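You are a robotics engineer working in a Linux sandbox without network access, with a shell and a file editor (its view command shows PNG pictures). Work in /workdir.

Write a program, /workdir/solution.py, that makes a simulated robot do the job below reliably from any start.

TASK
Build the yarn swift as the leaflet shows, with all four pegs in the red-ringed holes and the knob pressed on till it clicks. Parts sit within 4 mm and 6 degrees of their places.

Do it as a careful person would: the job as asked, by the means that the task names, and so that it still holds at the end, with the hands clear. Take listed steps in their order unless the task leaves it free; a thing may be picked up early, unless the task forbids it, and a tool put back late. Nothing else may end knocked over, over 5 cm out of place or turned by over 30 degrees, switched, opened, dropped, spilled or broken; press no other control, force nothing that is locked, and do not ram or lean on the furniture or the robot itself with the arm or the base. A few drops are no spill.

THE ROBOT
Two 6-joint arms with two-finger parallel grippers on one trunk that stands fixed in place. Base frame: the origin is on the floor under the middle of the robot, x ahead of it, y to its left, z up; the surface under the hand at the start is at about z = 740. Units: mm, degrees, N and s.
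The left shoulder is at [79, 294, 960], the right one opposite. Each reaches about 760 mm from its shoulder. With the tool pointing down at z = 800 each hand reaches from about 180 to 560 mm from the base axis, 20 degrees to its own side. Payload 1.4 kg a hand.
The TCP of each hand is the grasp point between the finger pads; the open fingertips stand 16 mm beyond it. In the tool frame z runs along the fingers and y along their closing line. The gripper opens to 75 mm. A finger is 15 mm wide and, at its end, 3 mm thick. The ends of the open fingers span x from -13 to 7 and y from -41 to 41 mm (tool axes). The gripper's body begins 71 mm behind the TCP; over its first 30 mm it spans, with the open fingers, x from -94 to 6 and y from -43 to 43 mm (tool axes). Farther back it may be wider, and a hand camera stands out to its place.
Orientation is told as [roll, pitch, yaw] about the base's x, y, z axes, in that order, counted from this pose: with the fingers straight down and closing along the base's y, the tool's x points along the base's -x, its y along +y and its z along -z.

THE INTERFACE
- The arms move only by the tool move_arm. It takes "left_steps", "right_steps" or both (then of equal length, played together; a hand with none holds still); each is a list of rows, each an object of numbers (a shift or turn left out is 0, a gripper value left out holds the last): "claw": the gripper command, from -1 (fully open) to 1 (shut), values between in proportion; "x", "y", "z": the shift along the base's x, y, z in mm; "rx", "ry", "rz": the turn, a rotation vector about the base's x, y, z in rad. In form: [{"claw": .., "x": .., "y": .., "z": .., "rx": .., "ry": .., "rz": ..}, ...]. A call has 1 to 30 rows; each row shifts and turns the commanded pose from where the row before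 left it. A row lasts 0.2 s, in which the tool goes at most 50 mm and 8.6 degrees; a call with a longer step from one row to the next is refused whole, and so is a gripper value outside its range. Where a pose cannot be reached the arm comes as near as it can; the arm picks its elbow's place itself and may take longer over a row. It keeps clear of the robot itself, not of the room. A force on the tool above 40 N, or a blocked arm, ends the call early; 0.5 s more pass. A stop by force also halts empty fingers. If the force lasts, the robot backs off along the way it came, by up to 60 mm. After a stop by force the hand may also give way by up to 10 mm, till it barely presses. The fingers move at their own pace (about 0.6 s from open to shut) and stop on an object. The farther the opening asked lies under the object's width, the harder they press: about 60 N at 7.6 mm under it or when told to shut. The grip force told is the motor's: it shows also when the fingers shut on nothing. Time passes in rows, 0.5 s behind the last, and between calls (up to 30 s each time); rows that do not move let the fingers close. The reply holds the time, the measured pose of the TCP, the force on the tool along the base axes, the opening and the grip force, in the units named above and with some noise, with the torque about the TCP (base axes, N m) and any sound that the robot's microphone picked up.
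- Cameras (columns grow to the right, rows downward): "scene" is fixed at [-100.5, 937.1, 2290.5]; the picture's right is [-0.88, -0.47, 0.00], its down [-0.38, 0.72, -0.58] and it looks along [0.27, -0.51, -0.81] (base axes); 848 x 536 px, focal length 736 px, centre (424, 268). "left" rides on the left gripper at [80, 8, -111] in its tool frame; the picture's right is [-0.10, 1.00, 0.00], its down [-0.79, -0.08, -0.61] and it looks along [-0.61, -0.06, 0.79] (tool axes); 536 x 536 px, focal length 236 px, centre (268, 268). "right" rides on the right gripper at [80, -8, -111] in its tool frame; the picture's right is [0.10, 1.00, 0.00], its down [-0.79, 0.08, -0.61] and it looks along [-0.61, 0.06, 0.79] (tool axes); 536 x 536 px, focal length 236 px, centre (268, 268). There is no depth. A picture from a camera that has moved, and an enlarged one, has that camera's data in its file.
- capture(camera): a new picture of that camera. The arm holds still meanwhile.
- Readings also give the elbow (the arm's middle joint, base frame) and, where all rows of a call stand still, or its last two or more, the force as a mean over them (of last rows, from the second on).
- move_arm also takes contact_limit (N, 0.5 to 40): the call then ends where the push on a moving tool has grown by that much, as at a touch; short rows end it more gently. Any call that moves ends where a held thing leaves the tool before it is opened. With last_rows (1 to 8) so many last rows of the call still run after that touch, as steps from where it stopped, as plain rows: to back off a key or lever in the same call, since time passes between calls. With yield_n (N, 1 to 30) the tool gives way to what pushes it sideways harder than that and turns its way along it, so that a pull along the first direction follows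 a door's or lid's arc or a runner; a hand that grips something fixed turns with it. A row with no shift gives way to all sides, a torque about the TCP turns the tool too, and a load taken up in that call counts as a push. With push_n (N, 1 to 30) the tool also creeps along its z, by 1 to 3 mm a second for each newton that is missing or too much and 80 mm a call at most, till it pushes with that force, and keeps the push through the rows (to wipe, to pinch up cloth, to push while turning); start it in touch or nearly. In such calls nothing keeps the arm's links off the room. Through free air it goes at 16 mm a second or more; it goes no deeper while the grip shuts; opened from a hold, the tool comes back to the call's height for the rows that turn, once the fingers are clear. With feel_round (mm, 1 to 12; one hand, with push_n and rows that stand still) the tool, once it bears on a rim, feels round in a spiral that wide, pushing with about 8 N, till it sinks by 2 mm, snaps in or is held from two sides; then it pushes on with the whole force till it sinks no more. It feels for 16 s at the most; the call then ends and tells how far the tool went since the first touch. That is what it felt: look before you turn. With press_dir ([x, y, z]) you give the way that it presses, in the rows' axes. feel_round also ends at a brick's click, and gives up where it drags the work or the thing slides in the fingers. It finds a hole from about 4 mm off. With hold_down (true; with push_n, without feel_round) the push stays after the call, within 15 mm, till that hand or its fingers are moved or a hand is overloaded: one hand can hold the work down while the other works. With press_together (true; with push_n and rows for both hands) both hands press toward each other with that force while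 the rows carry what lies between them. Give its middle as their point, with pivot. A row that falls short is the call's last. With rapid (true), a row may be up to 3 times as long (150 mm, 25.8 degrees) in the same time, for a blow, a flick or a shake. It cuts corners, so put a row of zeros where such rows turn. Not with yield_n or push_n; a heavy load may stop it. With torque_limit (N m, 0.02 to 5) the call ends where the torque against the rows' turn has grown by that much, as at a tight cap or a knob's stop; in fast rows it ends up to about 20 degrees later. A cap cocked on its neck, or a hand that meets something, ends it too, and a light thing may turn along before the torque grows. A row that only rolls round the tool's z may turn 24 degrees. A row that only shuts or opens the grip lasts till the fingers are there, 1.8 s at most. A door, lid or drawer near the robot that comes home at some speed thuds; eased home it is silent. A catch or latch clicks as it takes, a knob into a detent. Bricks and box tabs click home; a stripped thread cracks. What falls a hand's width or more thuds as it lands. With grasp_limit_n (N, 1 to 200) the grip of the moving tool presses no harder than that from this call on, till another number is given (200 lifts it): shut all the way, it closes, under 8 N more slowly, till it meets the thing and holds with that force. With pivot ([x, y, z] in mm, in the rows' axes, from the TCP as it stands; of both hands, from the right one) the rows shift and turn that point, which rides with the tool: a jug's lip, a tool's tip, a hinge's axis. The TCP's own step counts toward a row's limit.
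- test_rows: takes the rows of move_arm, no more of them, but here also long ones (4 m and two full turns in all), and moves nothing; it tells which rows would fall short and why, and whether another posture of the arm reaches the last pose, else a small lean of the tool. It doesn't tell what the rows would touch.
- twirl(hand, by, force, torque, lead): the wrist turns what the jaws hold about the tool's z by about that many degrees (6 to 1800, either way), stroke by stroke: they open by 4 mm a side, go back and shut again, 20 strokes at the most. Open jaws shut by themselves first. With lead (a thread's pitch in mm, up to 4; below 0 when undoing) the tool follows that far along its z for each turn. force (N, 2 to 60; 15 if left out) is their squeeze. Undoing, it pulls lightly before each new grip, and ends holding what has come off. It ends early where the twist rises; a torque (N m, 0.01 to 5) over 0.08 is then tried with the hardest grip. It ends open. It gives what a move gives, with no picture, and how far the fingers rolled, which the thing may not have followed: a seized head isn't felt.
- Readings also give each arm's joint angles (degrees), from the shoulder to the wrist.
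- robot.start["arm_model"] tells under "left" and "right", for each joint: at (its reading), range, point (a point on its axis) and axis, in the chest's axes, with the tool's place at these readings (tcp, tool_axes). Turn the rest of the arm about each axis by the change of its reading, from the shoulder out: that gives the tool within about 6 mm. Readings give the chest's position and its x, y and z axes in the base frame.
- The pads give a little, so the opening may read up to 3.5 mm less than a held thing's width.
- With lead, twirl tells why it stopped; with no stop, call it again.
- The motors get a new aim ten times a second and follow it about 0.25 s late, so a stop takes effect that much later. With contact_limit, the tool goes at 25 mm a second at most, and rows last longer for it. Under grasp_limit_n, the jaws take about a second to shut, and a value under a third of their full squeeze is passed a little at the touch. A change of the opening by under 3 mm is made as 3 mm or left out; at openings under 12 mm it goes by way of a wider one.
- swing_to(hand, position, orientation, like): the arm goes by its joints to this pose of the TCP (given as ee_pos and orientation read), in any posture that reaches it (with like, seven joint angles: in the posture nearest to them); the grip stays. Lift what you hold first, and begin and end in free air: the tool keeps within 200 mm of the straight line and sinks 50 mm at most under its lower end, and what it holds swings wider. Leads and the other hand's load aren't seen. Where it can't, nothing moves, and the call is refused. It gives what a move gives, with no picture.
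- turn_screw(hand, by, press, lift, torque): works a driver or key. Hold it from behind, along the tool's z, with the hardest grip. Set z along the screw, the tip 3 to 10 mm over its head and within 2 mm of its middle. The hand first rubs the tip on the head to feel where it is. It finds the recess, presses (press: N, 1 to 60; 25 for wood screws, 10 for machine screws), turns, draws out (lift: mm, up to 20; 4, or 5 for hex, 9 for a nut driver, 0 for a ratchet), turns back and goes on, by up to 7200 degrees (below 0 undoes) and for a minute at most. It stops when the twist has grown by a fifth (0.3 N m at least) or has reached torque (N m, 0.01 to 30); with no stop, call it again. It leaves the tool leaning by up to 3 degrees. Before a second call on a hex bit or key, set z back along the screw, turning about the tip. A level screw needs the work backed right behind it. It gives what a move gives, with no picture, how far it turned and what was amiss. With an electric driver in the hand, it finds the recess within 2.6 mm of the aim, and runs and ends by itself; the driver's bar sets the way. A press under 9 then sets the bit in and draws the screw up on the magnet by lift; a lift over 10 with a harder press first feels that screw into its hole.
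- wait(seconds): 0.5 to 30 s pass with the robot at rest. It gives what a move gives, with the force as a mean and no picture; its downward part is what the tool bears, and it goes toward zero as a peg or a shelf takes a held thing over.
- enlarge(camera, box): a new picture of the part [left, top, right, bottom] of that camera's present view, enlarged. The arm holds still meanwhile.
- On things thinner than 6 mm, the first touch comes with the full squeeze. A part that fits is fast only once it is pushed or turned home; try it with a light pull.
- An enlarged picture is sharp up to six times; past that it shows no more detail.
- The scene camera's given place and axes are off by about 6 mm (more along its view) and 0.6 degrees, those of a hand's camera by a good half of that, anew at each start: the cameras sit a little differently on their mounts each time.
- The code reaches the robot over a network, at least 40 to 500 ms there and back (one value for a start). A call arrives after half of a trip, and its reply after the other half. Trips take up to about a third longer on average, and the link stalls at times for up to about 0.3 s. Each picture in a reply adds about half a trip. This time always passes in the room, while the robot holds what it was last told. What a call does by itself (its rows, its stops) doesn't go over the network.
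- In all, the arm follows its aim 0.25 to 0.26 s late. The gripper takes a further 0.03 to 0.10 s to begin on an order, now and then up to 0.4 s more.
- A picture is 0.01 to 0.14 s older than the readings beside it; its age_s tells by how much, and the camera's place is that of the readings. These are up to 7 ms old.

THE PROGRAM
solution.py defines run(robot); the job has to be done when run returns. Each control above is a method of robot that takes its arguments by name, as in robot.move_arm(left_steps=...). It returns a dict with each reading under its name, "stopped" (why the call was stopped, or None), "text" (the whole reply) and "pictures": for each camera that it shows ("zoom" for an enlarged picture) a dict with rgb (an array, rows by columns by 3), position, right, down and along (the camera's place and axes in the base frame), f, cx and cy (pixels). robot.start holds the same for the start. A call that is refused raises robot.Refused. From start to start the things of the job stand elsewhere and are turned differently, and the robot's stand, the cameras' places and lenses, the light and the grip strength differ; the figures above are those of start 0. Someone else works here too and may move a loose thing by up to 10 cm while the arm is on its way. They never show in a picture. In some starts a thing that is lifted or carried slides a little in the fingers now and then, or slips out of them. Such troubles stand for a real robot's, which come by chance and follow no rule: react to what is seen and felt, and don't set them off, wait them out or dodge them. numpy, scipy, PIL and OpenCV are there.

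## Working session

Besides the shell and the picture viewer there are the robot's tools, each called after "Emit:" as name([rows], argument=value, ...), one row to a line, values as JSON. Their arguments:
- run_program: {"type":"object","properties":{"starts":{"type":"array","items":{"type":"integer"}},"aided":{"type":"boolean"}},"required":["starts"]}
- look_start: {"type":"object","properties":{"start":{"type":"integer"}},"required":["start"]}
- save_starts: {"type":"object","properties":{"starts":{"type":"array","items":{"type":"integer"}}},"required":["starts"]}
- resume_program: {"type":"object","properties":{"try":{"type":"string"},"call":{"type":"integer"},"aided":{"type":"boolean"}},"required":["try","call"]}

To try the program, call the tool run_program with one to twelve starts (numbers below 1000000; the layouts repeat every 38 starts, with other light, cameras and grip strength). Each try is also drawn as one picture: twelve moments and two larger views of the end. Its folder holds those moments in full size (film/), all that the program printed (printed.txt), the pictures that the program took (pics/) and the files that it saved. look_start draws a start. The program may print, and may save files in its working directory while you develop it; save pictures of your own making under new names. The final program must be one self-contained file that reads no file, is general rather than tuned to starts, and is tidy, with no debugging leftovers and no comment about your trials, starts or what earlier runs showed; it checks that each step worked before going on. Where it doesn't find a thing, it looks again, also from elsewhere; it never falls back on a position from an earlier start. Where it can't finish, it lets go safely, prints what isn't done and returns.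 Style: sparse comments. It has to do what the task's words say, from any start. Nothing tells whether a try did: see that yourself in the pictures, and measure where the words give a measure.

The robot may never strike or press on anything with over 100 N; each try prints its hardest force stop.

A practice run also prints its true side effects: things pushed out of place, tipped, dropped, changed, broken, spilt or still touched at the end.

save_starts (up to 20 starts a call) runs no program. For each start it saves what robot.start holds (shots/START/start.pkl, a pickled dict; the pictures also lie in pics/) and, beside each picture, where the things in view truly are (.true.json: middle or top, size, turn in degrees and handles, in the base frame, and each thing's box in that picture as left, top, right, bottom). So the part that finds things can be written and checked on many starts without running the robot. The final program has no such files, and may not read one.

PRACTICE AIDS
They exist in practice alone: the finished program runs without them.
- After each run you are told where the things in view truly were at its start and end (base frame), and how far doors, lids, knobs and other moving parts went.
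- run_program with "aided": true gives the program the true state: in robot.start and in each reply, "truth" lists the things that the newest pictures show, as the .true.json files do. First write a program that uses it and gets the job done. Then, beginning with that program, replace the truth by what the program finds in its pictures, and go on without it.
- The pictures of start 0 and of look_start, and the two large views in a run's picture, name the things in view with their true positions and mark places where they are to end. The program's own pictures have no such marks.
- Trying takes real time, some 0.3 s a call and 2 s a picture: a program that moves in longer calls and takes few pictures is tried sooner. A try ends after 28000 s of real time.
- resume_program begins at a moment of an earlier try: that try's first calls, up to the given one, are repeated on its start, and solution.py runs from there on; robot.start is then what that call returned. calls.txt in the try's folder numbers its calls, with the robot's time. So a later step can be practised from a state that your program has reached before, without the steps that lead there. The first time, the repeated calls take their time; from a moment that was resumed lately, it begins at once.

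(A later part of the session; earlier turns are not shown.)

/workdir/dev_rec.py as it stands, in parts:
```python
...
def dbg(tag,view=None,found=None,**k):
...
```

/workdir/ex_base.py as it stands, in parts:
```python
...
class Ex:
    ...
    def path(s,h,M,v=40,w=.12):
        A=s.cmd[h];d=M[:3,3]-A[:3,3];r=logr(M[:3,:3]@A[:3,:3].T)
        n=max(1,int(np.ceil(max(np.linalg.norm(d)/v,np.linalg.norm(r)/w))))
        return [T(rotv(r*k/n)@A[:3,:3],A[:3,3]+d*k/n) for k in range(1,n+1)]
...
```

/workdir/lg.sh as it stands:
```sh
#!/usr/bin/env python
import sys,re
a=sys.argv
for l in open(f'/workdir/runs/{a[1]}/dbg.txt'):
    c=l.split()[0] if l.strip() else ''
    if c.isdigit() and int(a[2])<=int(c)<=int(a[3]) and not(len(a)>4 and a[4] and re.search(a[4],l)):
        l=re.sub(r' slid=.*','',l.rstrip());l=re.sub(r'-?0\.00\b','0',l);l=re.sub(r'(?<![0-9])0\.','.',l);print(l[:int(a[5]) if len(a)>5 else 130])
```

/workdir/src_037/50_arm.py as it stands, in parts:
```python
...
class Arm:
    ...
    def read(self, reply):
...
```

```bash
cd /workdir && ./lg.sh 039_start26 160 260 "candidate|survey|still|middle" 200; echo; ./lg.sh 039_start64 150 260 "candidate|survey|still|middle" 170 | grep -E "take|TROUBLE|loose lower|at grip|shut|gripped" | head -30; cat src/50_arm.py
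```

```text
160 held ring v160 sup .83/137 moved=[-.01 0 0 0 -.09 0]
160 stand v160 sup .81/458 moved=[.04 -.01 -.12 0 -.04 -.01]
160 DEPTH ring rim=27.98 miss=[-.12 .35 17.92 -.19 -.15 .10] own=[-.15 .34]
162 held ring v162 sup .81/123 moved=[.01 0 .01 .02 -.05 0]
162 stand v162 sup .82/492 moved=[.04 .01 -.13 .01 -.07 -.01]
162 DEPTH ring rim=27.98 miss=[-.25 .41 .04 -.12 -.11 .10] own=[-.28 .38]
166 stand v166 sup .82/452 moved=[-.03 -.03 -.11 .01 -.04 .01]
166 built ring v166 sup .80/153 miss=[-.28 .36 .46 .19 -.06 0]
167 spindle v167 sup .76/109 top=[-.07 .09 89.00]
167 take lower arm hand=left cost=18.78 roll=0
170 rest bias=[-.01 -.07 -.13 .04 -.01 -.03] stick=[.28 1.41 .97 .94 .71 .72]
171 loose lower arm v171 sup .79/753 moved=[2.55 -.34 .31 -.27 -7.33 .06]
171 TROUBLE e=the lower arm is not where it was
175 rest bias=[0 -.03 -.07 .02 -.01 -.01] stick=[.28 1.41 .97 .94 .71 .72]
177 rest bias=[-.06 -.06 -.01 -.02 .01 -.02] stick=[.30 1.42 .90 .73 .61 .59]
197 swift sup .79/677 moved=[-.15 -.32 .30 -.13 .06 -.04]
197 STOCK missing=[] done=5
197 SITE at=[6.36 19.95] yaw=-154.89 moves=[]
197 take lower arm hand=left cost=13.33 roll=9
198 !! text=left hand out of reach, approached as far as the arm can: row 28 (row 28: the arm would meet the robot's body; short by 6.0 mm and .0 degrees) | left joints allow a turn about the tool's z
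198 TROUBLE e=the left arm stopped short: out of reach
202 rest bias=[-.02 -.15 -.01 -.04 .02 -.04] stick=[.32 1.34 .91 .84 .72 .70]
204 rest bias=[0 -.01 -.16 .04 -.01 -.07] stick=[.30 1.37 .99 .65 .64 .64]
224 swift sup .78/667 moved=[.01 .06 .31 -.13 .05 0]
224 STOCK missing=[] done=5
224 SITE at=[6.43 20.03] yaw=-154.89 moves=[]
224 take lower arm hand=left cost=21.61 roll=9
225 !! text=left hand out of reach, approached as far as the arm can: row 14 (row 14: the arm would meet the robot's body; short by 18.0 mm and .0 degrees) | left joints allow a turn about the tool's 
225 TROUBLE e=the left arm stopped short: out of reach
229 rest bias=[-.06 .06 -.18 .01 -.04 -.03] stick=[.35 1.33 1.02 .75 .67 .65]
231 rest bias=[.02 -.02 -.13 .02 .06 .01] stick=[.34 1.34 1.01 .60 .63 .63]
250 swift sup .77/667 moved=[0 -.02 .30 -.13 .04 0]
250 STOCK missing=[] done=5
250 SITE at=[6.34 19.97] yaw=-154.87 moves=[]
250 take lower arm hand=left cost=24.25 roll=0
251 !! text=left hand out of reach, approached as far as the arm can: row 27 (row 27: the arm would meet the robot's body; short by 10.0 mm and .0 degrees) | left joints allow a turn about the tool's 
251 TROUBLE e=the left arm stopped short: out of reach
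255 rest bias=[0 -.03 -.14 .11 .03 0] stick=[.40 1.46 1.14 .70 .71 .72]
257 rest bias=[.02 -.09 -.08 .05 .03 -.05] stick=[.35 1.36 1.02 .55 .63 .58]

154 at grip miss=[.18 -3.78 .39 .66 -.05 -.26]
155 shut opening=40.60
156 gripped v156 sup .70/355 moved=[-3.14 -1.37 -.01 -.33 .91 0] grip=[.21 .44 18.52]
193 take ring hand=left cost=3.84 roll=0
200 at grip miss=[3.34 .94 -.54 -.04 .49 -.12]
203 at grip miss=[.83 .73 -.06 -.01 .28 -.13]
204 shut opening=33.90
205 gripped v205 sup .84/140 moved=[-.06 .79 .02 .33 -.12 0] grip=[0 .23 18.37]
236 take lower arm hand=left cost=7.49 roll=17
241 loose lower arm v241 sup .73/854 moved=[-.06 -.16 0 -.02 .12 -.03]
246 loose lower arm v246 sup .72/1652 moved=[0 -.02 .05 0 .21 0]
246 at grip miss=[.13 4.02 -.01 -.68 .11 .15]
249 loose lower arm v249 sup .71/1608 moved=[.04 -.03 .08 .03 .13 .01]
249 at grip miss=[-.35 -3.66 -1.69 .59 .11 -.16]
250 shut opening=33.50
251 gripped v251 sup .58/605 moved=[-2.89 1.36 -.34 .72 14.65 -.66] grip=[34.42 .46 19.73]
254 TROUBLE e=the left arm stopped short: stopped in row 9 (left hand): the held thing left the tool; the commanded pose is now the measured one


# The arms

STICK = np.array([.33, 1.35, .92, .75, .6, .62]) * DEG
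STICK_PER_NM = np.array([0, .075, 0, 0, 0, 0]) * DEG
RUN_UP = np.array([0, 0, 0, 3.4, 1.7, 1.7]) * DEG
STIFFNESS = np.array([80e3, 80e3, 80e3, 10e3, 10e3, 10e3])
PLAY = .12 * DEG
FINGER = np.array([[4.9, .2, 15.7], [-6.1, -.2, 13.6], [6.1, 2.5, 15.2], [6.2, 7.5, -12.5], [6.3, 20, -42.6],
                   [-30.4, .7, -13.7]])
FINGER_EDGES = [(0, 1), (0, 2), (2, 3), (3, 4), (1, 5)]
FINGER_HULLS = [[(5, 0, 16), (-5.5, 0, 16), (5, 2.6, 16), (-5.5, 2.6, 16), (6, 8, -12), (-29, 8, -12), (6, 0, -12),
                 (-29, 0, -12)],
                [(6, 8, -12), (-29, 8, -12), (6, 0, -12), (-29, 0, -12), (6, 1, -66), (6, 27, -58), (6, 27, -71),
                 (-94, 1, -66), (-94, 27, -66), (-55, 1, -36)]]


def on_both_fingers(points, opening):
    return np.array([np.multiply(points, [1, s, 1]) + [0, s * opening / 2, 0] for s in (1, -1)])


def tool_pose(p, yaw=0., lean=0.):
    """Fingers down at p, turned by yaw and leaning ahead by lean."""
    return pose(rz(yaw) @ rot(np.multiply.outer(lean, [0, -DEG, 0])) @ DOWN, p)


def blend(A, B, s):
    d = gap(B, A) * np.asarray(s, float)[:, None]
    return pose(rot(d[:, 3:]) @ A[:3, :3], A[:3, 3] + d[:, :3])


class Arm:
    """Commands an arm by its joints, leading each by its friction, and keeps track of where the tool truly is."""

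    def __init__(self, rig, hand):
        self.rig, self.hand, self.cal, self.chain = rig, hand, rig.cal, rig.cal.chains[hand]
        self.side, self.eye = 1 if hand == 'left' else -1, nominal_mount(hand)
        self.q, self.way = self.chain.zero, np.zeros(6)
        self.fix, self.fixed_at = np.zeros(6), self.q
        self.read(rig.robot.start)
        self.aim = self.q.copy()
        self.bias, self.stick = np.zeros(6), STICK.copy()
        self.trail, self.nudges = STICK.copy(), np.zeros(6)
        self.holds, self.grip, self.shunned = None, None, []

    def read(self, reply):
        h = self.hand
        R = Rotation.from_euler('xyz', reply[h + '_orientation'], degrees=True).as_matrix() @ DOWN
        told = np.array(reply[h + '_joint angles'])[JOINTS] * DEG
        M, J = self.chain.jacobian(told)
        w = np.r_[[1 / .1] * 3, [1 / (.05 * DEG)] * 3] ** 2
        e = gap(pose(R, reply[h + '_ee_pos']), M)
        q = told + np.linalg.solve(J.T @ (J * w[:, None]) + np.eye(6) / (.04 * DEG) ** 2, J.T @ (w * e))
        self.way = np.clip(self.way + (q - self.q) / PLAY, -1, 1)
        self.q, self.opening = q, reply[h + '_opening']

    def correction(self, q):
        return self.fix * np.exp(-(np.abs(q - self.fixed_at).max(-1, keepdims=True) / (20 * DEG)) ** 2)

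    def camera(self, q=None):
        q = self.q if q is None else q
        return self.cal.camera(self.hand, q + self.correction(q), self.way)

    def tool(self, q=None):
        return self.camera(q) @ inv(self.eye)

    def joints(self, M):
        """Motor angles that put the tool at M."""
        q = self.cal.motors(self.hand, M @ self.eye, self.way)[0]
        return self.chain.within(q - self.correction(q), 1.5)

    def links(self, q=None):
        return self.cal.links(self.hand, self.camera(q))[0]

    def leeway(self, M):
        """For the tool at M: the links' angles, and the least spare and slack that they and the motors have."""
        links, spare = self.cal.links(self.hand, M @ self.eye)
        motors, left = self.cal.motors(self.hand, M @ self.eye, self.way)
        return links, np.minimum(spare, left), np.minimum(self.chain.slack(links), self.chain.slack(motors))

    def shoulder(self):
        return apply(inv(self.cal.board()), self.chain.point[0])

    def lever(self, point):
        """How the joints shift a point that rides with the tool, and how they turn it."""
        board = self.cal.board()
        _, axes, points = self.chain.frames(self.links())
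        axes, points = axes @ board[:3, :3], apply(inv(board), points)
        return np.r_[np.cross(axes, point - points).T, axes.T]

    def effects(self, change, point):
        """How many mm each joint's share of the change is worth at the point."""
        return np.abs(change) * np.maximum(norm(self.lever(point)[:3], axis=0), 170)

    def send(self, aims, claw=None, **options):
        aims = self.chain.within(np.array(aims), .4)
        poses, rows = self.chain.fk(np.vstack([self.aim, aims])), []
        for d in gap(poses[1:], poses[:-1]):
            n = int(max(norm(d[:3]) / 48, norm(d[3:]) / .145)) + 1
            rows += [dict(zip(('x', 'y', 'z', 'rx', 'ry', 'rz'), (d / n).tolist()))] * n
        if claw is not None:
            rows = [dict(row, claw=float(np.clip(1 - claw / 37.5, -1, 1))) for row in rows]
        self.aim = aims[-1]
        for i in range(0, len(rows), 30):
            reply = self.rig.call('move_arm', **{self.hand + '_steps': rows[i:i + 30]}, **options)
            if reply['stopped'] or 'out of reach' in reply['text']:
                self.aim = self.q
                raise Failed(f'the {self.hand} arm stopped short: {reply["stopped"] or "out of reach"}')
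        return reply

    def rest(self):
        """Takes the strain off the joints by an absolute command, since a long sum of rows drifts."""
        self.bias = self.bias / 2
        aim = self.chain.within(self.q + self.lead(0), .4)
        M = self.chain.fk(aim)
        angles = Rotation.from_matrix(M[:3, :3] @ DOWN).as_euler('xyz', degrees=True)
        try:
            self.rig.call('swing_to', hand=self.hand, position=M[:3, 3].tolist(), orientation=angles.tolist(),
                          like=np.insert(aim / DEG, 2, 0).tolist())
            self.aim = aim
        except Refused:
            dbg('!! refused', None)
            self.send([aim])
        dbg('rest', None, bias=self.bias / DEG, stick=self.stick / DEG)

    def lead(self, way, q=None):
        """How far the command has to run ahead of joints that move this way, against friction and the load."""
        q, sag = self.q if q is None else q, 0
        if self.holds:
            M, axes, points = self.chain.frames(q)
            sag = np.cross(axes, (M @ self.grip)[:3, 3] - points)[:, 2] * SHAPES[self.holds].weight / STIFFNESS
        return self.bias + way * (self.stick + STICK_PER_NM * (self.chain.gravity(q) - 11.5)) + sag

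    def learn(self, way, before):
        """Learns the friction from where the joints that were to slide came to rest."""
        sign = np.round(way)
        slid = (self.q - before) * sign > .1 * DEG
        miss = np.where(slid, self.aim - self.q - self.lead(way), sign * .25 * DEG) * (sign != 0)
        self.bias = np.clip(self.bias + .35 * miss, -DEG, DEG)
        self.stick = np.clip(self.stick + .12 * miss * sign, .6 * STICK, 1.5 * STICK)

    def follow(self, qs, speed, claw=None, free=True):
        """Runs along a path of joint angles, easing in and out."""
        qs = np.vstack([self.q, qs])
        poses = self.chain.fk(qs)
        d = gap(poses[1:], poses[:-1])
        bend = self.links(qs)[:, 2] - self.chain.straight
        elbow = np.abs(np.diff(bend)) / np.sin(np.minimum(bend[1:], np.pi / 2))
        steps = np.max([norm(d[:, :3], axis=1), 300 * norm(d[:, 3:], axis=1), speed * 1.6 * elbow], 0)
        run = np.r_[0, np.cumsum(steps + 1e-6)]
        t = np.linspace(0, 1, int(1.35 * run[-1] / (speed / 5)) + 3)
        s = run[-1] * (t - .35 * np.sin(2 * np.pi * t) / (2 * np.pi))
        qs = np.stack([np.interp(s, run, column) for column in qs.T], 1)
        way, aims = np.zeros(6), []
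        for k in range(1, len(qs)):
            step = qs[min(k + 1, len(qs) - 1)] - qs[max(k - 2, 0)]
            way = np.clip(way + step / (.25 * DEG), -1, 1)
            aims.append(qs[k] + self.lead(way, qs[k]))
        self.send(aims + aims[-1:], claw)
        late = qs[-min(4, len(qs))]
        if free:
            self.learn(np.where(np.abs(qs[-1] - late) > .7 * DEG, way, 0), late)
        if run[-1] > 100:
            self.trail, self.nudges = (self.trail + self.stick) / 2, np.zeros(6)

    def eased(self, poses, slack):
        """Motor angles for the poses, with the tool leaning outward as far as it takes to keep this slack."""
        outward = unit((poses[-1, :3, 3] - self.shoulder()) * [1, 1, 0])
        leans = rot(np.outer(np.arange(0, 40, 1.5) * DEG, np.cross(outward, UP)))
        leaned = pose(leans @ poses[:, None, :3, :3], poses[:, None, :3, 3])
        return self.joints(leaned[np.arange(len(poses)), (self.leeway(leaned)[2].T >= slack).argmax(0)])

    def line(self, start, goal, slack=0.):
        n = int(norm(gap(goal, start) * [1, 1, 1, 300, 300, 300]) / 12) + 2
        first = self.leeway(start)[2] - .1
        return self.eased(blend(start, goal, np.linspace(0, 1, n)), np.minimum(first + np.arange(n) * slack / 4, slack))

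    def move(self, *goals, speed=90, free=True):
        legs = [self.line(start, goal)[1:] for start, goal in zip((self.tool(),) + goals, goals)]
        self.follow(np.concatenate(legs), speed, None, free)

    def slide(self, change, moving, run_up=.45, free=True):
        """Turns the chosen joints by change; small turns stick, so they are made with a run-up."""
        way, rest = np.sign(change) * moving, self.q + self.lead(0)
        back = np.where(np.abs(change) < .35 * DEG, run_up * DEG, 0) * np.abs(way)
        first = self.q - way * back + self.lead(np.where(back > 0, -way, .7 * way))
        last = np.where(moving, self.q + change + self.lead(way), rest)
        before = self.q - way * back
        self.send([first] * (1 + back.any()) + [(first + last) / 2, last, last])
        if free:
            self.learn(way, before)

    def nudge(self, change, moving):
        """Turns wrist joints by a little, always from the same side so that they come to rest alike."""
        rest, goal = self.q + self.lead(0), self.q + change
        last = rest + change + self.trail
        run_up = RUN_UP * self.rig.random.uniform(.85, 1.3, 6)
        self.send([np.where(moving, last - run_up * back, rest) for back in (1, 1, .5, 0, 0, .3)])
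        self.bias = np.clip(self.bias - np.where(moving, 0, self.q - goal + change), -DEG, DEG)
        self.nudges += moving
        self.trail += moving * np.clip(goal - self.q, -.5 * DEG, .5 * DEG) / (.3 + np.clip(self.nudges, 1, 3))

    def strain(self, point, force):
        """How far the command has to run ahead of the joints to push with this force at the point."""
        return force @ self.lever(point)[:3] / STIFFNESS

    def rub(self, M, point, way, distance, force):
        """Bears towards the tool pose M and pushes the point along way, to overcome force and go on by distance."""
        bearing, push = self.joints(M), self.strain(point, way)
        push *= force + distance / (way @ self.lever(point)[:3] @ push)
        on = np.clip((bearing - self.q + push * [0, 0, 0, 1, 1, 0]) / (.25 * DEG), -1, 1)
        ramp = np.r_[0, 0, np.linspace(.15, 1, 9), 1, 1]
        self.send([bearing + push * s + self.lead(on) for s in ramp])

    def relax(self):
        self.send(np.linspace(self.aim, self.q + self.lead(0), 4)[1:])

    def settle(self, M, within=1.5, tries=3):
        """Brings all joints near their angles for M."""
        for _ in range(tries):
            change = self.joints(M) - self.q
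            moving = self.effects(change, M[:3, 3]) > within
            if not moving.any():
                break
            self.slide(change, moving)

    def claw(self, opening):
        self.send([self.aim], opening)

    def screens(self, camera):
        T = camera @ inv(self.eye)
        solids = [hull(P) for points in FINGER_HULLS for P in on_both_fingers(points, self.opening)]
        return [placed(solid, T) for solid in solids + [box((-96, -48, -250), (12, 48, -68))]]

    def rise(self, by, speed, free=True):
        self.move(shifted(self.tool(), UP * by), speed=speed, free=free)

    def held(self):
        return self.tool() @ self.grip

    def look(self, at=None, span=None):
        """A picture, enlarged to span mm round the point at, and placed by the board's grid."""
        view = self.rig.picture(self.hand, self.camera(), at, span)
        placed_view, first = view, len(self.cal.views[self.hand]) < 3
        if not view.locate(first) and at is not None:
            placed_view = self.rig.picture(self.hand, self.camera())
            placed_view.locate(first)
        if placed_view.info is not None:
            view.C, view.info = placed_view.C, placed_view.info
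            self.cal.learn(self.hand, self.q, self.way, view.C, view.info)
            self.fix, self.fixed_at = self.cal.motors(self.hand, view.C, self.way)[0] - self.q, self.q
        view.screens = self.screens(view.C)
        return view

    def find_fingers(self, views):
        """Measures where the camera sits on the hand, from pictures that show the fingers."""
        fingers = Shape('grey', lines=on_both_fingers(FINGER, self.opening)[:, FINGER_EDGES].reshape(-1, 2, 3))
        own = [View(view.picture, self.cal.mount(self.hand), self.hand) for view in views]
        starts = [flat(0, 0, 0)] + [flat(*d) for d in np.r_[np.eye(3), -np.eye(3)] * 4]
        best = best_fit(fit(fingers, M, [4, 4, 5, .35, .35, .35], own) for M in starts)
        self.eye = inv(best.M) @ self.cal.mount(self.hand)
        dbg('fingers', None, support=best.support, off=best.M[:3, 3])
        for view in views:
            view.screens = self.screens(view.C)


class Rig:
    """The robot with its two arms and their calibration."""

    def __init__(self, robot):
        self.robot, self.random = robot, np.random.default_rng(0)
        self.cal = Calibration({h: Chain(robot.start, h) for h in HANDS})
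        self.arms = {h: Arm(self, h) for h in HANDS}

    def call(self, name, **arguments):
        try:
            reply = getattr(self.robot, name)(**arguments)
        except self.robot.Refused as reason:
            raise Refused(f'{name} was refused: {reason}') from None
        for arm in self.arms.values():
            if arm.hand + '_ee_pos' in reply:
                arm.read(reply)
        return reply

    def picture(self, camera, C, at=None, span=None):
        whole = View(self.robot.start['pictures'][camera], C, camera)
        rows = whole.size[1]
        half = rows if at is None else max(rows / 12, span / 2 * whole.f / max(whole.depth(np.asarray(at)), 1))
        if half > .45 * rows:
            return View(self.call('capture', camera=camera)['pictures'][camera], C, camera)
        half = np.round(half * whole.size / rows)
        mid = np.round(np.clip(whole.project(at), half, whole.size - half))
        frame = [int(b) for b in np.r_[mid - half, mid + half]]
        return View(self.call('enlarge', camera=camera, box=frame)['pictures']['zoom'], C, camera)
```

```bash
cd /workdir && cat dev.py dev_rec.py t95.py; cat src/90_run.py; cat sh.py | head -50
```

```text
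import glob,pickle,os,re,json,time,sys
import numpy as np, cv2
from PIL import Image
from mont import mont
np.set_printoptions(precision=2,suppress=True,linewidth=170)
def load(d,rgb=True):
    log,notes=pickle.load(open(d+'/rec.pkl','rb'))
    files=sorted(glob.glob(d+'/pics/*.png'),key=lambda f:int(os.path.basename(f).split('_')[0]))
    files=[f for f in files if not os.path.basename(f).startswith('000_')]
    k=0
    for i,(n,a,r) in enumerate(log):
        for c,p in r.get('pictures',{}).items():
            if i==0: p['file']=f'{d}/pics/000_{c}.png'
            else: p['file']=files[k];k+=1
    return log,notes
def pic(log,i,c=None):
    ps=log[i][2]['pictures'];p=dict(ps[c] if c else list(ps.values())[0])
    p['rgb']=np.array(Image.open(p['file']).convert('RGB'));return p
def src(pat='src/*.py'):
    return ''.join(open(f).read() for f in sorted(glob.glob(pat)))
def draw(f,k=0,s=2,pad=30,size=None):
    m=f.marks[k];v=m['view'];uv=v.project(m['X']@f.M[:3,:3].T+f.M[:3,3])
    lo=np.maximum(uv.min(0)-pad,0).astype(int);hi=np.minimum(uv.max(0)+pad,v.size).astype(int)
    if size: s=size/(hi-lo).max()
    im=cv2.resize(v.rgb[lo[1]:hi[1],lo[0]:hi[0]],None,fx=s,fy=s,interpolation=cv2.INTER_CUBIC)
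    for p,w in zip((uv-lo)*s-.5,m['weight']): cv2.circle(im,tuple(int(x) for x in p*16),16,(0,255,0) if w>.5 else (255,0,255),-1,cv2.LINE_AA,4)
    return Image.fromarray(im)
def show(log,notes,calls,out='pics/a.png',cols=3,size=500,tag=None,crop=False):
    ims=[]
    for c in calls:
        im=pic(log,c)['rgb'];s=size/im.shape[1];lo=np.zeros(2)
        ms=[n['marks'] for n in notes if 'marks' in n and n['marks'][0]==c and (tag is None or tag in n['tag'])]
        if crop and ms:
            uv=ms[0][1];mid=(uv.min(0)+uv.max(0))/2;h=np.ptp(uv,axis=0).max()/2+15;lo=np.maximum(mid-h,0).astype(int);im=im[lo[1]:lo[1]+int(2*h),lo[0]:lo[0]+int(2*h)];s=size/max(im.shape[:2])
        im=cv2.resize(im,None,fx=s,fy=s,interpolation=cv2.INTER_CUBIC)
        for _,uv,w in ms:
            for p,k in zip((uv-lo)*s-.5,w): cv2.circle(im,tuple(int(x) for x in p*16),14,(0,255,0) if k>.5 else (255,0,255),-1,cv2.LINE_AA,4)
        cv2.putText(im,str(c),(4,18),0,.6,(255,255,0),2);ims.append(Image.fromarray(im))
    mont(ims,out,cols)
def restore(G,d,call,log=None,notes=None):
    """job as at the last note before this call, arms read at the call"""
    if log is None: log,notes=load('runs/'+d)
    class R: pass
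    r=R();r.start=log[0][2];j=G['Builder'](r);n=[n for n in notes if n['call']<call and 'state' in n][-1]
    j.things=dict(n['things']);j.done,j.rig.cal.guess,j.rig.cal.x,arms=n['state']
    for h,a in j.rig.arms.items():
        a.q,a.aim,e,a.eye,a.holds,a.grip=arms[h][:6];a.bias,a.stick=e[:6],e[6:]
        for i in range(max(n['call']-8,0),call+1):
            if h+'_ee_pos' in log[i][2]: a.read(log[i][2])
    return j
def survey(G,d):
    """survey views (recentred by truth), true things, and the shift used"""
    log,notes=load('runs/'+d);views=[]
    k=[i for i,n in enumerate(notes) if n['tag']=='truth'][0]
    a,b=notes[k-1]['state'],notes[k]['state']
    B0=a[1]@G['pose'](G['rot'](a[2][3:6]*np.pi/180),a[2][:3]);mid=(np.linalg.inv(B0)@b[1])[:3,3]
    fin=[n for n in notes if n['tag']=='fingers']
    j=restore(G,d,notes[k]['call']+1,log,notes)
    for n in notes[:k]:
        if n['tag']=='survey' and n['view'][2] is not None:
            c,C,info,_=n['view'];p=pic(log,c);h=list(log[c][2]['pictures'])[0]
            v=G['View'](p,G['shifted'](C,-mid),h);v.info=info;arm=j.rig.arms[h];arm.opening=75;v.screens=arm.screens(v.C);views.append(v)
    j.things=dict(notes[k]['things'])
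    return j,views,mid

import pickle, copy, traceback, time
REC=None
class Recorder:
    def __init__(s, robot):
        global REC; REC=s
        s.robot=robot; s.start=robot.start; s.Refused=robot.Refused; s.log=[]; s.notes=[]; s.job=None; s.lines=[]
        s.log.append(('start',{},s.strip(robot.start)))
    def strip(s,r):
        r=dict(r)
        if len(s.log)>1 and not r.get('pictures'): r.pop('truth',None)
        r['pictures']={c:{k:v for k,v in p.items() if k!='rgb'} for c,p in r.get('pictures',{}).items()}
        return r
    def __getattr__(s,name):
        def f(**k):
            t=time.time();r=getattr(s.robot,name)(**k); s.log.append((name,k,dict(s.strip(r),wall=(t,time.time(),time.process_time()))))
            for p in r.get('pictures',{}).values(): p['call']=len(s.log)-1
            if r['stopped'] or 'heard' in r['text'] or 'out of reach' in r['text']: dbg('!!',None,text=" | ".join(l for l in r["text"].splitlines() if not l.startswith(("left_","right_","time","chest")))[:200])
            return r
        return f
    def save(s):
        pickle.dump((s.log,s.notes),open('rec.pkl','wb'));open('dbg.txt','w').write('\n'.join(s.lines)+'\n')
def dbg(tag,view=None,found=None,**k):
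    if REC is None: return
    def f(v):
        if isinstance(v,list) and v and isinstance(v[0],str): return str(v)
        if isinstance(v,(np.ndarray,list)): return '['+' '.join('%.2f'%x for x in np.ravel(v))+']'
        return '%.2f'%v if isinstance(v,(float,np.floating)) else str(v)
    n=dict(tag=tag,call=len(REC.log)-1,k=k)
    s='%d %s'%(n['call'],tag)
    n['time']=REC.log[-1][2].get('time')
    if view is not None: n['view']=(view.picture.get('call'),view.C.copy(),view.info,view.screens);s+=' v%s%s'%(view.picture.get('call'),'' if view.info is not None else '(noloc)')
    if found is not None:
        n['M']=found.M;s+=' sup %.2f/%d'%(found.support,found.count)
        if found.marks: m=found.marks[-1];n['marks']=(m['view'].picture.get('call'),m['view'].project(apply(found.M,m['X'])).astype('f4'),m['weight'].astype('f2'))
    if REC.job is not None:
        j=REC.job;n['things']=dict(j.things);n['state']=(list(j.done),j.rig.cal.guess.copy(),j.rig.cal.x.copy(),{h:(a.q.copy(),a.aim.copy(),np.r_[a.bias,a.stick],a.eye,a.holds,a.grip) for h,a in j.rig.arms.items()})
    REC.notes.append(n);REC.lines.append(s+' '+' '.join(a+'='+f(v) for a,v in k.items()))
NAMES={'lower swift foot':'lower foot','upper swift foot':'upper foot','swift spindle':'spindle','swift riser':'riser','bearing ring':'ring','lower swift arm':'lower arm','upper swift arm':'upper arm','swift knob':'knob','peg block':'block'}
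def from_truth(job,tr):
    b=[t for t in tr if 'board' in t['name']][0];Bt=flat(*b['centre'][:2],746,b['yaw']+90)
    mid=np.round(apply(inv(job.rig.cal.board()),Bt[:3,3])/50)*[50,50,0];things={};pegs=list(PEGS)
    for t in tr:
        n=pegs.pop(0) if t['name']=='swift peg' else NAMES.get(t['name'])
        if n: things[n]=inv(Bt)@flat(*t['centre'][:2],t['centre'][2]-t['size'][2]/2,t['yaw'])
    return mid,things
"""offline: after a trouble at each step, can the hands park, survey, come back, and set the part down?"""
from dev import *
exec(src('src/[0-8]*.py'));dbg=lambda *a,**k:None
L=pickle.load(open('layouts.pkl','rb'))
class R: pass
def follow(self,qs,speed,claw=None,free=True):
    self.q=qs[-1]
    if claw: self.opening=claw
Arm.follow=follow
for k in map(int,sys.argv[1:]):
    r=R();r.start=pickle.load(open(f'shots/{k}/start.pkl','rb'));j=Builder(r);j.rig.cal.guess,things=L[k];j.things=dict(things)
    t0=time.time();site,moves=j.choose_site();seats=j.layout(site);out=[]
    for a in j.arms: a.q=a.joints(j.high_pose(a,*PARKED[0]))
    def tr(tag,f):
        try: return f()
        except Failed as e: out.append(f'[{n}: {tag}: {e}]');return False
    def recover(a,T):
        for b in j.arms: tr('park',lambda:j.park(b))
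        if a.holds and norm(gap(a.tool(),j.high_pose(a,*PARKED[0]))[:3])>40: out.append('p2')
        for b in j.free_arms():
            for p in SURVEYS[0]+SURVEYS[1]: tr('survey%s'%(p,),lambda:j.fly(b,j.high_pose(b,*p)))
            tr('repark',lambda:j.park(b))
        q,th=a.q,dict(j.things)
        spot=tr('spot',lambda:j.free_spot(a.holds,j.things,site if a.holds!='lower foot' else None))
        if spot is not False: tr('aside',lambda:j.carry(a,shifted(spot@j.facing(a,spot),UP*22)))
        a.q,j.things=q,th
        tr('back',lambda:j.travel(a,T))
    for n,M in moves+[(n,seats[n]) for n in STEPS[1:]]:
        if M is seats[n] and not j.done: j.done.append(FEET[0])
        p=j.plan(n,M)
        if not p: out.append('NOPLAN '+n)
        else:
            a=p.arm;a.q=a.joints(shifted(p.pick,UP*28));a.holds,a.grip,a.opening=n,inv(p.pick)@j.things[n]@rolled(n,p.roll),grip_width(n);j.things[n]=a.held()
            goal=M@j.facing(a,M);T=shifted(goal,UP*(max(94-M[2,3],0)+30 if n in THREADED else 55))@inv(a.grip)
            a.q=a.eased(T[None],2)[0];j.things[n]=a.held();recover(a,T)
            a.holds=None;a.q=a.joints(j.high_pose(a,*PARKED[0]))
        j.things[n]=M
        if M is seats[n]: j.done.append(n)
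    print(k,'%.0fs'%(time.time()-t0),' '.join(out)[:600],flush=True)


def run(robot):
    job = Builder(robot)
    if job.build():
        print('The swift is built.')
    else:
        job.give_up()
from dev import *
import argparse
p=argparse.ArgumentParser();p.add_argument('d');p.add_argument('calls',nargs='*',type=int);p.add_argument('-t');p.add_argument('-c',action='store_true');p.add_argument('-s',type=int,default=500);p.add_argument('-n',type=int,default=3)
a=p.parse_args();log,notes=load('runs/'+a.d);show(log,notes,a.calls,tag=a.t,crop=a.c,size=a.s,cols=a.n)
```

```bash
cd /workdir && ./lg.sh 039_start64 236 330 "candidate|survey|still|middle|rest" 190 | head -50; python - <<'E'
import json,glob,re
for r in sorted(glob.glob('runs/03[0-8]_start*')):
    pass
E
```

```text
236 spindle v236 sup .72/109 top=[.05 .16 89.00]
236 take lower arm hand=left cost=7.49 roll=17
241 loose lower arm v241 sup .73/854 moved=[-.06 -.16 0 -.02 .12 -.03]
241 over err=[-2.14 -1.77 30.89 -.31 .09 -.04]
246 loose lower arm v246 sup .72/1652 moved=[0 -.02 .05 0 .21 0]
246 at grip miss=[.13 4.02 -.01 -.68 .11 .15]
249 loose lower arm v249 sup .71/1608 moved=[.04 -.03 .08 .03 .13 .01]
249 at grip miss=[-.35 -3.66 -1.69 .59 .11 -.16]
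250 shut opening=33.50
251 gripped v251 sup .58/605 moved=[-2.89 1.36 -.34 .72 14.65 -.66] grip=[34.42 .46 19.73]
254 !! text=left joints allow a turn about the tool's z of: [200.0, -40.0] | stopped in row 9 (left hand): the held thing left the tool; the commanded pose is now the measured one
254 TROUBLE e=the left arm stopped short: stopped in row 9 (left hand): the held thing left the tool; the commanded pose is now the measured one
279 swift sup .77/655 moved=[.01 -.32 .18 -.14 -.01 .01]
279 STOCK missing=[] done=5
279 SITE at=[3.83 16.42] yaw=-155.64 moves=[]
279 take lower arm hand=left cost=.96 roll=0
282 loose lower arm v282 sup .78/672 moved=[-.09 .03 .05 -.02 0 0]
282 over err=[-.45 -1.04 33.92 -.34 .29 .12]
285 loose lower arm v285 sup .79/1218 moved=[-.02 -.08 .11 -.03 0 0]
285 at grip miss=[-.03 1.39 1.26 -.37 -.08 -.02]
286 shut opening=31.60
287 gripped v287 sup .81/500 moved=[-.61 .11 .08 -.05 -.12 .08] grip=[34.44 -.45 11.37]
291 TRIAL lower arm
293 held lower arm v293 sup .77/501 moved=[.08 .27 -.04 .19 .04 -.03]
293 stand v293 sup .81/145 moved=[.01 .09 0 .01 -.02 -.04]
293 spindle v293 sup 0/0 top=[.05 .16 89.00]
295 held lower arm v295 sup .79/501 moved=[.03 .02 -.05 .05 .02 -.03]
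299 held lower arm v299 sup .78/499 moved=[.04 0 -.03 .03 0 -.01]
299 stand v299 sup .80/195 moved=[.05 -.06 -.02 .02 -.02 -.01]
299 hover error=[1.05 1.08 .02] height=8.12 tilt=.23
299 trim error=[1.05 1.08 .02] height=8.12 change=[.01 .46 -.03] trail=[.94 .71 .65]
300 trim error=[.48 .30 -.01] height=8.61 change=[-.02 .17 -.03] trail=[.94 .76 .65]
301 trim error=[.22 .04 -.02] height=8.71 change=[-.02 .05 -.03] trail=[.94 .78 .65]
302 held lower arm v302 sup .78/500 moved=[.03 0 -.02 .04 0 -.01]
302 stand v302 sup .80/388 moved=[-.01 -.01 -.03 .03 -.04 0]
302 hover error=[.27 .53 .01] height=8.20 tilt=.33
302 aligned parts=[.22 .55 .01]
304 held lower arm v304 sup .78/494 moved=[.01 0 -.03 .04 -.01 0]
304 stand v304 sup .80/223 moved=[.02 -.06 -.02 .02 -.03 -.01]
304 DEPTH lower arm rim=20 miss=[-.44 -.24 10.98 -.01 -.30 -.07] own=[.38 -.33]
306 held lower arm v306 sup .78/484 moved=[-.02 .01 -.03 .03 .01 -.01]
306 stand v306 sup .80/241 moved=[-.06 .14 -.02 .01 -.04 .02]
306 DEPTH lower arm rim=20 miss=[-.20 -.60 .47 .08 -.24 -.07] own=[.64 .02]
310 stand v310 sup .80/220 moved=[.05 -.03 -.02 .01 -.02 0]
310 built lower arm v310 sup .76/657 miss=[.34 -.72 .70 .13 -.02 -.09]
311 spindle v311 sup .75/97 top=[-1.01 .91 89.01]
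311 take upper arm hand=right cost=.41 roll=0
316 loose upper arm v316 sup .81/462 moved=[.14 -.01 .01 0 0 -.04]
316 over err=[-1.29 1.98 35.21 .34 .32 -.19]
319 loose upper arm v319 sup .81/772 moved=[-.01 .06 .03 -.01 0 .02]
```

```bash
cd /workdir && python - <<'E'
import glob,re,os
rows=[];n=0;tot=0
for d in sorted(glob.glob('runs/0[23]*_start*')):
    f=d+'/dbg.txt'
    if not os.path.exists(f): continue
    if d[5:8] in('026','027','028','029','034','035','036'): continue
    L=open(f).read().splitlines();last=None;tot+=1
    for i,l in enumerate(L):
        m=re.match(r'(\d+) take (.*) hand=(\w+) cost=(\S+) roll=(\S+)',l)
        if m:
            last=m.groups();n+=1
            if float(m.group(5))!=0:
                sh=next((x for x in L[i:i+14] if ' shut ' in x),'');g=next((x for x in L[i:i+15] if ' gripped ' in x),'')
                print(d[5:],'ROLL',last,sh.split()[-1:] ,re.findall(r'grip=\[.*\]',g))
        if ' shut ' in l: shut=l
        if 'TROUBLE' in l and ('left the tool' in l or 'slipped' in l): print(d[5:],'   SLIP',last,shut,l.split()[0])
print(tot,n)
E
```

```text
021_start23    SLIP ('134', 'ring', 'left', '4.02', '0') 145 shut opening=33.00 147
021_start23 ROLL ('202', 'lower arm', 'left', '4.37', '9') [] []
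021_start23 ROLL ('230', 'lower arm', 'left', '4.46', '9') [] []
021_start23 ROLL ('256', 'lower arm', 'left', '6.10', '9') [] []
021_start23 ROLL ('282', 'lower arm', 'left', '6.24', '9') [] []
021_start23 ROLL ('308', 'lower arm', 'left', '6.31', '9') [] []
021_start23 ROLL ('334', 'lower arm', 'left', '6.54', '9') [] []
021_start23 ROLL ('360', 'lower arm', 'left', '7.92', '9') [] []
021_start23 ROLL ('386', 'lower arm', 'left', '7.98', '9') [] []
021_start23 ROLL ('412', 'lower arm', 'left', '8.04', '9') [] []
021_start23 ROLL ('438', 'lower arm', 'left', '8.14', '9') [] []
021_start23 ROLL ('464', 'lower arm', 'right', '8.39', '9') [] []
021_start9 ROLL ('20', 'upper arm', 'right', '7.85', '-17') ['opening=32.90'] ['grip=[50.39 -1.15 21.57]']
023_start43    SLIP ('20', 'upper arm', 'right', '0.59', '0') 27 shut opening=31.50 32
023_start61 ROLL ('186', 'lower arm', 'left', '7.22', '17') ['opening=33.80'] ['grip=[33.25 0.31 19.02]']
024_start47 ROLL ('20', 'upper arm', 'right', '7.90', '-17') ['opening=33.30'] ['grip=[50.01 -1.53 19.79]']
024_start52    SLIP ('285', 'upper arm', 'right', '0.71', '0') 294 shut opening=31.40 297
024_start54 ROLL ('77', 'upper foot', 'left', '7.41', '-17') ['opening=42.50'] ['grip=[46.47 1.29 28.75]']
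024_start55    SLIP ('20', 'lower arm', 'left', '1.07', '0') 27 shut opening=31.50 29
024_start60 ROLL ('59', 'upper foot', 'left', '7.99', '-9') [] []
025_start10    SLIP ('110', 'spindle', 'right', '0.22', '0') 120 shut opening=10.60 125
030_start82    SLIP ('199', 'lower arm', 'left', '0.19', '0') 207 shut opening=31.60 209
030_start82    SLIP ('266', 'upper arm', 'right', '2.32', '0') 275 shut opening=31.60 277
030_start85 ROLL ('38', 'upper arm', 'right', '9.26', '-17') ['opening=33.50'] ['grip=[36.35 -1.54 19.79]']
030_start86    SLIP ('205', 'upper arm', 'right', '0.73', '0') 214 shut opening=31.70 216
031_start91    SLIP ('20', 'lower foot', 'right', '0.67', '0') 27 shut opening=39.60 30
031_start92 ROLL ('77', 'upper foot', 'left', '8.36', '-17') ['opening=41.60'] ['grip=[48.61 0.83 11.12]']
031_start98 ROLL ('57', 'upper foot', 'left', '8.08', '-9') ['opening=41.40'] ['grip=[-62.27 -0.31 37.82]']
031_start99 ROLL ('189', 'lower arm', 'left', '7.25', '17') ['opening=34.00'] ['grip=[33.38 0.15 19.49]']
032_start98 ROLL ('57', 'upper foot', 'left', '8.09', '-9') [] []
033_start123 ROLL ('38', 'upper arm', 'right', '7.67', '-17') ['opening=33.60'] ['grip=[39.08 -1.18 19.41]']
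033_start130 ROLL ('95', 'upper foot', 'left', '8.37', '-17') ['opening=40.90'] ['grip=[49.91 0.19 11.55]']
033_start130    SLIP ('95', 'upper foot', 'left', '8.37', '-17') 107 shut opening=40.90 111
033_start130 ROLL ('136', 'upper foot', 'left', '9.43', '-9') ['opening=39.80'] ['grip=[63.11 0.23 18.28]']
039_start26 ROLL ('197', 'lower arm', 'left', '13.33', '9') [] []
039_start26 ROLL ('224', 'lower arm', 'left', '21.61', '9') [] []
039_start26 ROLL ('302', 'lower arm', 'left', '26.15', '9') [] []
039_start64    SLIP ('20', 'lower foot', 'left', '0.54', '0') 28 shut opening=39.80 30
039_start64 ROLL ('236', 'lower arm', 'left', '7.49', '17') ['opening=33.50'] ['grip=[34.42 0.46 19.73]']
039_start64    SLIP ('236', 'lower arm', 'left', '7.49', '17') 250 shut opening=33.50 254
80 1010
```

```bash
cd /workdir && cat src/85_job.py
```

```text
# The job

TROUBLES = Failed, LookupError, ValueError  # a fit or plan that breaks down counts as a failed step


@contextlib.contextmanager
def told():
    """Prints a trouble and goes on."""
    try:
        yield
    except TROUBLES as trouble:
        print('Trouble:', trouble)


class Builder(Fitter):
    """Goes through the leaflet's steps and recovers from troubles."""

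    def __init__(self, robot):
        super().__init__(Rig(robot))
        self.site, self.holes, self.clicked = None, {}, False

    def busy(self):
        """While a hand holds a part, its side may be out of sight. What lay there is measured before it is taken."""
        return any(arm.holds for arm in self.arms)

    def take_stock(self):
        """Looks at everything from above, and from more places if something is missing."""
        views, known = [], dict(self.things)
        for places in SURVEYS:
            views += self.look_around(places)
            walls = [placed(box((0, -230, 0), (10, 270, 310)), LEAFLET)]
            walls += solids_of({n: self.things[n] for n in ARMS if n in self.done})
            missing = self.identify(Survey(views, walls))
            dbg('STOCK', None, missing=str(missing), done=len(self.done))
            if not missing:
                break
        else:
            if not self.busy() or any(name not in known for name in missing):
                raise Failed('cannot find the ' + ', the '.join(missing))
            self.things.update({name: known[name] for name in missing})
        for name in STANDING:
            if fallen(self.things[name]) and not self.holder(name):
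                self.examine(name)

    def identify(self, survey):
        """Brings the places of all things up to date; returns those that were not found."""
        if FEET[1] in self.done:
            self.find_swift(survey)
        else:
            self.done.clear()
        largest_first = ('block',) + ARMS + FEET + ('riser', 'ring', 'knob') + STANDING
        loose = [n for n in largest_first if n not in self.done and not self.holder(n)]
        for name in loose:
            if name in self.things:
                M, spread = self.expected(name)
                found = self.measure(name, survey.views, spread, M, 4)
                dbg('still ' + name, None, found)
                if found.count < 30 and self.busy():
                    continue
                self.things[name] = found.M
                if found.support < .55:
                    del self.things[name]
        for name in loose:
            if name not in self.things:
                M = self.find_rod(name, survey) if name in STANDING else survey.find(name, self.things)
                if M is not None:
                    self.things[name] = M
        return [name for name in loose if name not in self.things]

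    def find_rod(self, name, survey):
        """Looks for the spindle or a peg in the block's free holes first, then everywhere."""
        if 'block' not in self.things:
            return None
        holes = [levelled(self.things['block'], 0) @ flat(*IN_BLOCK[n]) for n in STANDING if SHAPES[n] is SHAPES[name]]
        holes = [M for M in sorted(holes, key=lambda M: -M[1, 3])
                 if all(norm(M[:3, 3] - self.things[n][:3, 3]) > 14 for n in STANDING if n in self.things)]
        for M in holes:
            found = self.measure(name, survey.views, UPRIGHT, M, 3)
            dbg('in block ' + name, None, found)
            if found.support > FAIR:
                return found.M
        return survey.find_rod(name, self.things, holes)

    def find_swift(self, survey):
        """Measures what is built, and whether the pegs and the part that was put on last are seated."""
        views, before = survey.views, self.things[FEET[1]]
        found = self.measure(FEET[1], views, LEVEL, levelled(before, 0), 4)
        others = {n: M for n, M in self.things.items() if n not in self.done}
        for M in survey.candidates('dark', SHAPES[FEET[1]].size, others, 3) if found.support < .55 else ():
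            start = flat(*M[:2, 3], 0, yaw_of(before) + wrap(yaw_of(M) - yaw_of(before), 90))
            found = best_fit([found, survey.settled(FEET[1], start, [])])
        dbg('swift', None, found, moved=gap(found.M, before) * [1, 1, 1, 57, 57, 57])
        self.move_along(self.done, levelled(found.M, 0) @ inv(levelled(before, 0)))
        self.things[FEET[0]] = self.measure(FEET[0], views, LEVEL, levelled(self.things[FEET[0]], 0), 3).M
        for name in (n for n in ARMS if n in self.done):
            self.find_arm(name, views)
        for name in [n for n in self.done if n in PEGS] + [n for n in self.remaining()[:1] if not self.holder(n)]:
            if name in self.things and (name not in PEGS or name in self.holes):
                was = self.things[name]
                near = norm(was[:2, 3] - self.seat(name)[0][:2, 3]) < 30
                self.done = [n for n in self.done if n != name]
                if near and self.at_seat(name, views) and (name != 'knob' or self.clicked):
                    self.done.append(name)

    def find_arm(self, name, views):
        before = self.things[name]
        level = flat(*self.things['spindle'][:2, 3], SEATS[name][0], yaw_of(before))
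        best = self.measure(name, views, ARM_PLAY, level, 4)
        for turn in sorted(np.arange(-44, 45, 2), key=abs):
            if best.support > GOOD:
                break
            best = best_fit([best, self.measure(name, views, ARM_PLAY, level @ flat(0, 0, 0, turn), 4)])
        dbg('find arm', None, best, moved=gap(best.M, before) * [1, 1, 1, 57, 57, 57])
        along = [n for n in self.done if n in (name, ARMS[1]) or n in PEGS and self.holes[n][0] == name]
        self.move_along(along, best.M @ inv(before))

    def remaining(self):
        return [name for name in STEPS if name not in self.done]

    def make_room(self):
        """Settles where the swift stands, and moves aside what is in the way."""
        site = levelled(self.things[FEET[0]], 0)
        if not self.done and self.site is not None and norm(gap(site, self.site) * [1, 1, 0, 0, 0, 170]) < 20:
            self.done.append(FEET[0])
        site, moves = (site, self.clearing(site)) if self.done else self.choose_site()
        dbg('SITE', None, at=site[:2, 3], yaw=yaw_of(site), moves=str([n for n, _ in moves]))
        for name, spot in moves:
            self.shift(name, spot)
        self.done, self.site = self.done or [FEET[0]], levelled(self.things[FEET[0]], 0)

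    def fit_peg(self, peg):
        """Fills the farthest free red hole, with whichever peg gets there best, if need be by way of another hole."""
        taken, near = [self.holes[n] for n in self.done if n in PEGS], self.things['block'][:2, 3] - [400, 0]
        free = [hole for hole in itertools.product(ARMS, (1, -1)) if hole not in taken]
        free.sort(key=lambda hole: -norm(self.hole(*hole)[:2, 3] - near))
        loose = [peg] if self.holder(peg) else [n for n in PEGS if n not in self.done]
        plans = {n: self.plan(n, self.hole(*free[0])) for n in loose}
        best = min(loose, key=lambda n: (plans[n].cost if plans[n] else 99) - self.things[n][1, 3] / 40)
        self.things[peg], self.things[best] = self.things[best], self.things[peg]
        if not plans[best]:
            k = self.relay(peg, self.hole(*free[0]), [self.hole(*h) for h in free[1:]], self.things)
            dbg('RELAY', None, k=k)
            if k is None:
                raise Failed('no hand can bring a peg to the far hole')
            self.holes[peg] = free[1 + k]
            self.fit_in(peg)
            self.done.remove(peg)
        self.holes[peg] = free[0]
        self.fit_in(peg)

    def skew(self):
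        """By how much the arms are turned from their place over the feet."""
        return np.mean([wrap(yaw_of(self.things[n]) - yaw_of(self.things[FEET[0]]) - SEATS[n][1], 180)
                        for n in ARMS if n in self.done])

    def turn_arms(self, skew):
        for _ in range(4):
            if abs(skew - self.skew()) > 2:
                self.swing(self.skew() + np.clip(skew - self.skew(), -25, 25))

    def swing(self, skew):
        """Takes an arm loosely between the fingers and swings it round the spindle."""
        arm, name, grip = self.plan_swing(skew - self.skew())
        dbg('SWING', None, turn=skew - self.skew(), hand=arm.hand, name=name, x=grip[0, 3])
        self.make_way(arm)
        self.travel(arm, shifted(self.things[name] @ grip, UP * 45), 52)
        arm.rest()
        self.update_arms(name, [arm.look()])
        start = self.things[name] @ grip
        arm.move(shifted(start, UP * 28), start, speed=50)
        self.update_arms(name, [arm.look()])
        arm.settle(self.things[name] @ grip, 2.5, 2)
        arm.claw(36)
        for _ in range(3):
            self.update_arms(name, [arm.look()])
            turn = skew - self.skew()
            dbg('skew', None, skew=self.skew())
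            if abs(turn) < 1.2:
                break
            arm.move(*[self.swung(turn * s)[name] @ grip for s in (.25, .5, .75, 1)], speed=25, free=False)
            self.things = self.swung(turn)
        arm.claw(52)
        arm.rise(45, 50)

    def fit_part(self, name):
        if name in PEGS:
            self.fit_peg(name)
            return
        if ARMS[0] in self.done and not self.holder(name):
            self.turn_arms(self.skew() + self.uncovering(name))
        self.fit_in(name)

    def build(self):
        """Takes stock first, after any trouble and at the end; tells whether the swift was seen complete."""
        troubles = []
        for _ in range(20):
            try:
                self.take_stock()
                if not self.remaining() and abs(self.skew()) < 3:
                    return True
                self.make_room()
                for name in self.remaining():
                    self.fit_part(name)
                self.turn_arms(0)
            except TROUBLES as trouble:
                print('Trouble:', trouble)
                dbg('TROUBLE', None, e=str(trouble) if isinstance(trouble, Failed) else print(traceback.format_exc()))
                self.back_off(shun=not isinstance(trouble, Lost) or str(trouble) in troubles)
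                troubles.append(str(trouble))
                if troubles[-6:].count(str(trouble)) == 6:
                    break
        return False

    def back_off(self, shun):
        """Frees the hands from whatever they touch; with shun, later plans avoid the pose in which a hand failed."""
        for arm in self.arms:
            name = arm.holds
            if name and arm.opening < EMPTY:
                del self.things[name]
                arm.holds = None
            with told():
                arm.relax()
                if arm.tool()[2, 3] < 190:
                    arm.shunned += [arm.tool()] * shun
                    if not arm.holds:
                        arm.claw(min(arm.opening + 10, 75))
                    arm.rise(min(70, 205 - arm.tool()[2, 3]), 50, free=False)
                arm.rest()
            if arm.holds:
                self.things[name] = arm.held()

    def give_up(self):
        """Sets down what the hands hold, takes them away and tells what is not done."""
        for arm in self.arms * 3:
            with told():
                if arm.holds:
                    self.set_down(arm, self.free_spot(arm.holds, self.things))
            self.back_off(shun=True)
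            with told():
                self.park(arm)
        print('Not done:', ', '.join(self.remaining()) or 'turning the arms to their place over the feet')
```

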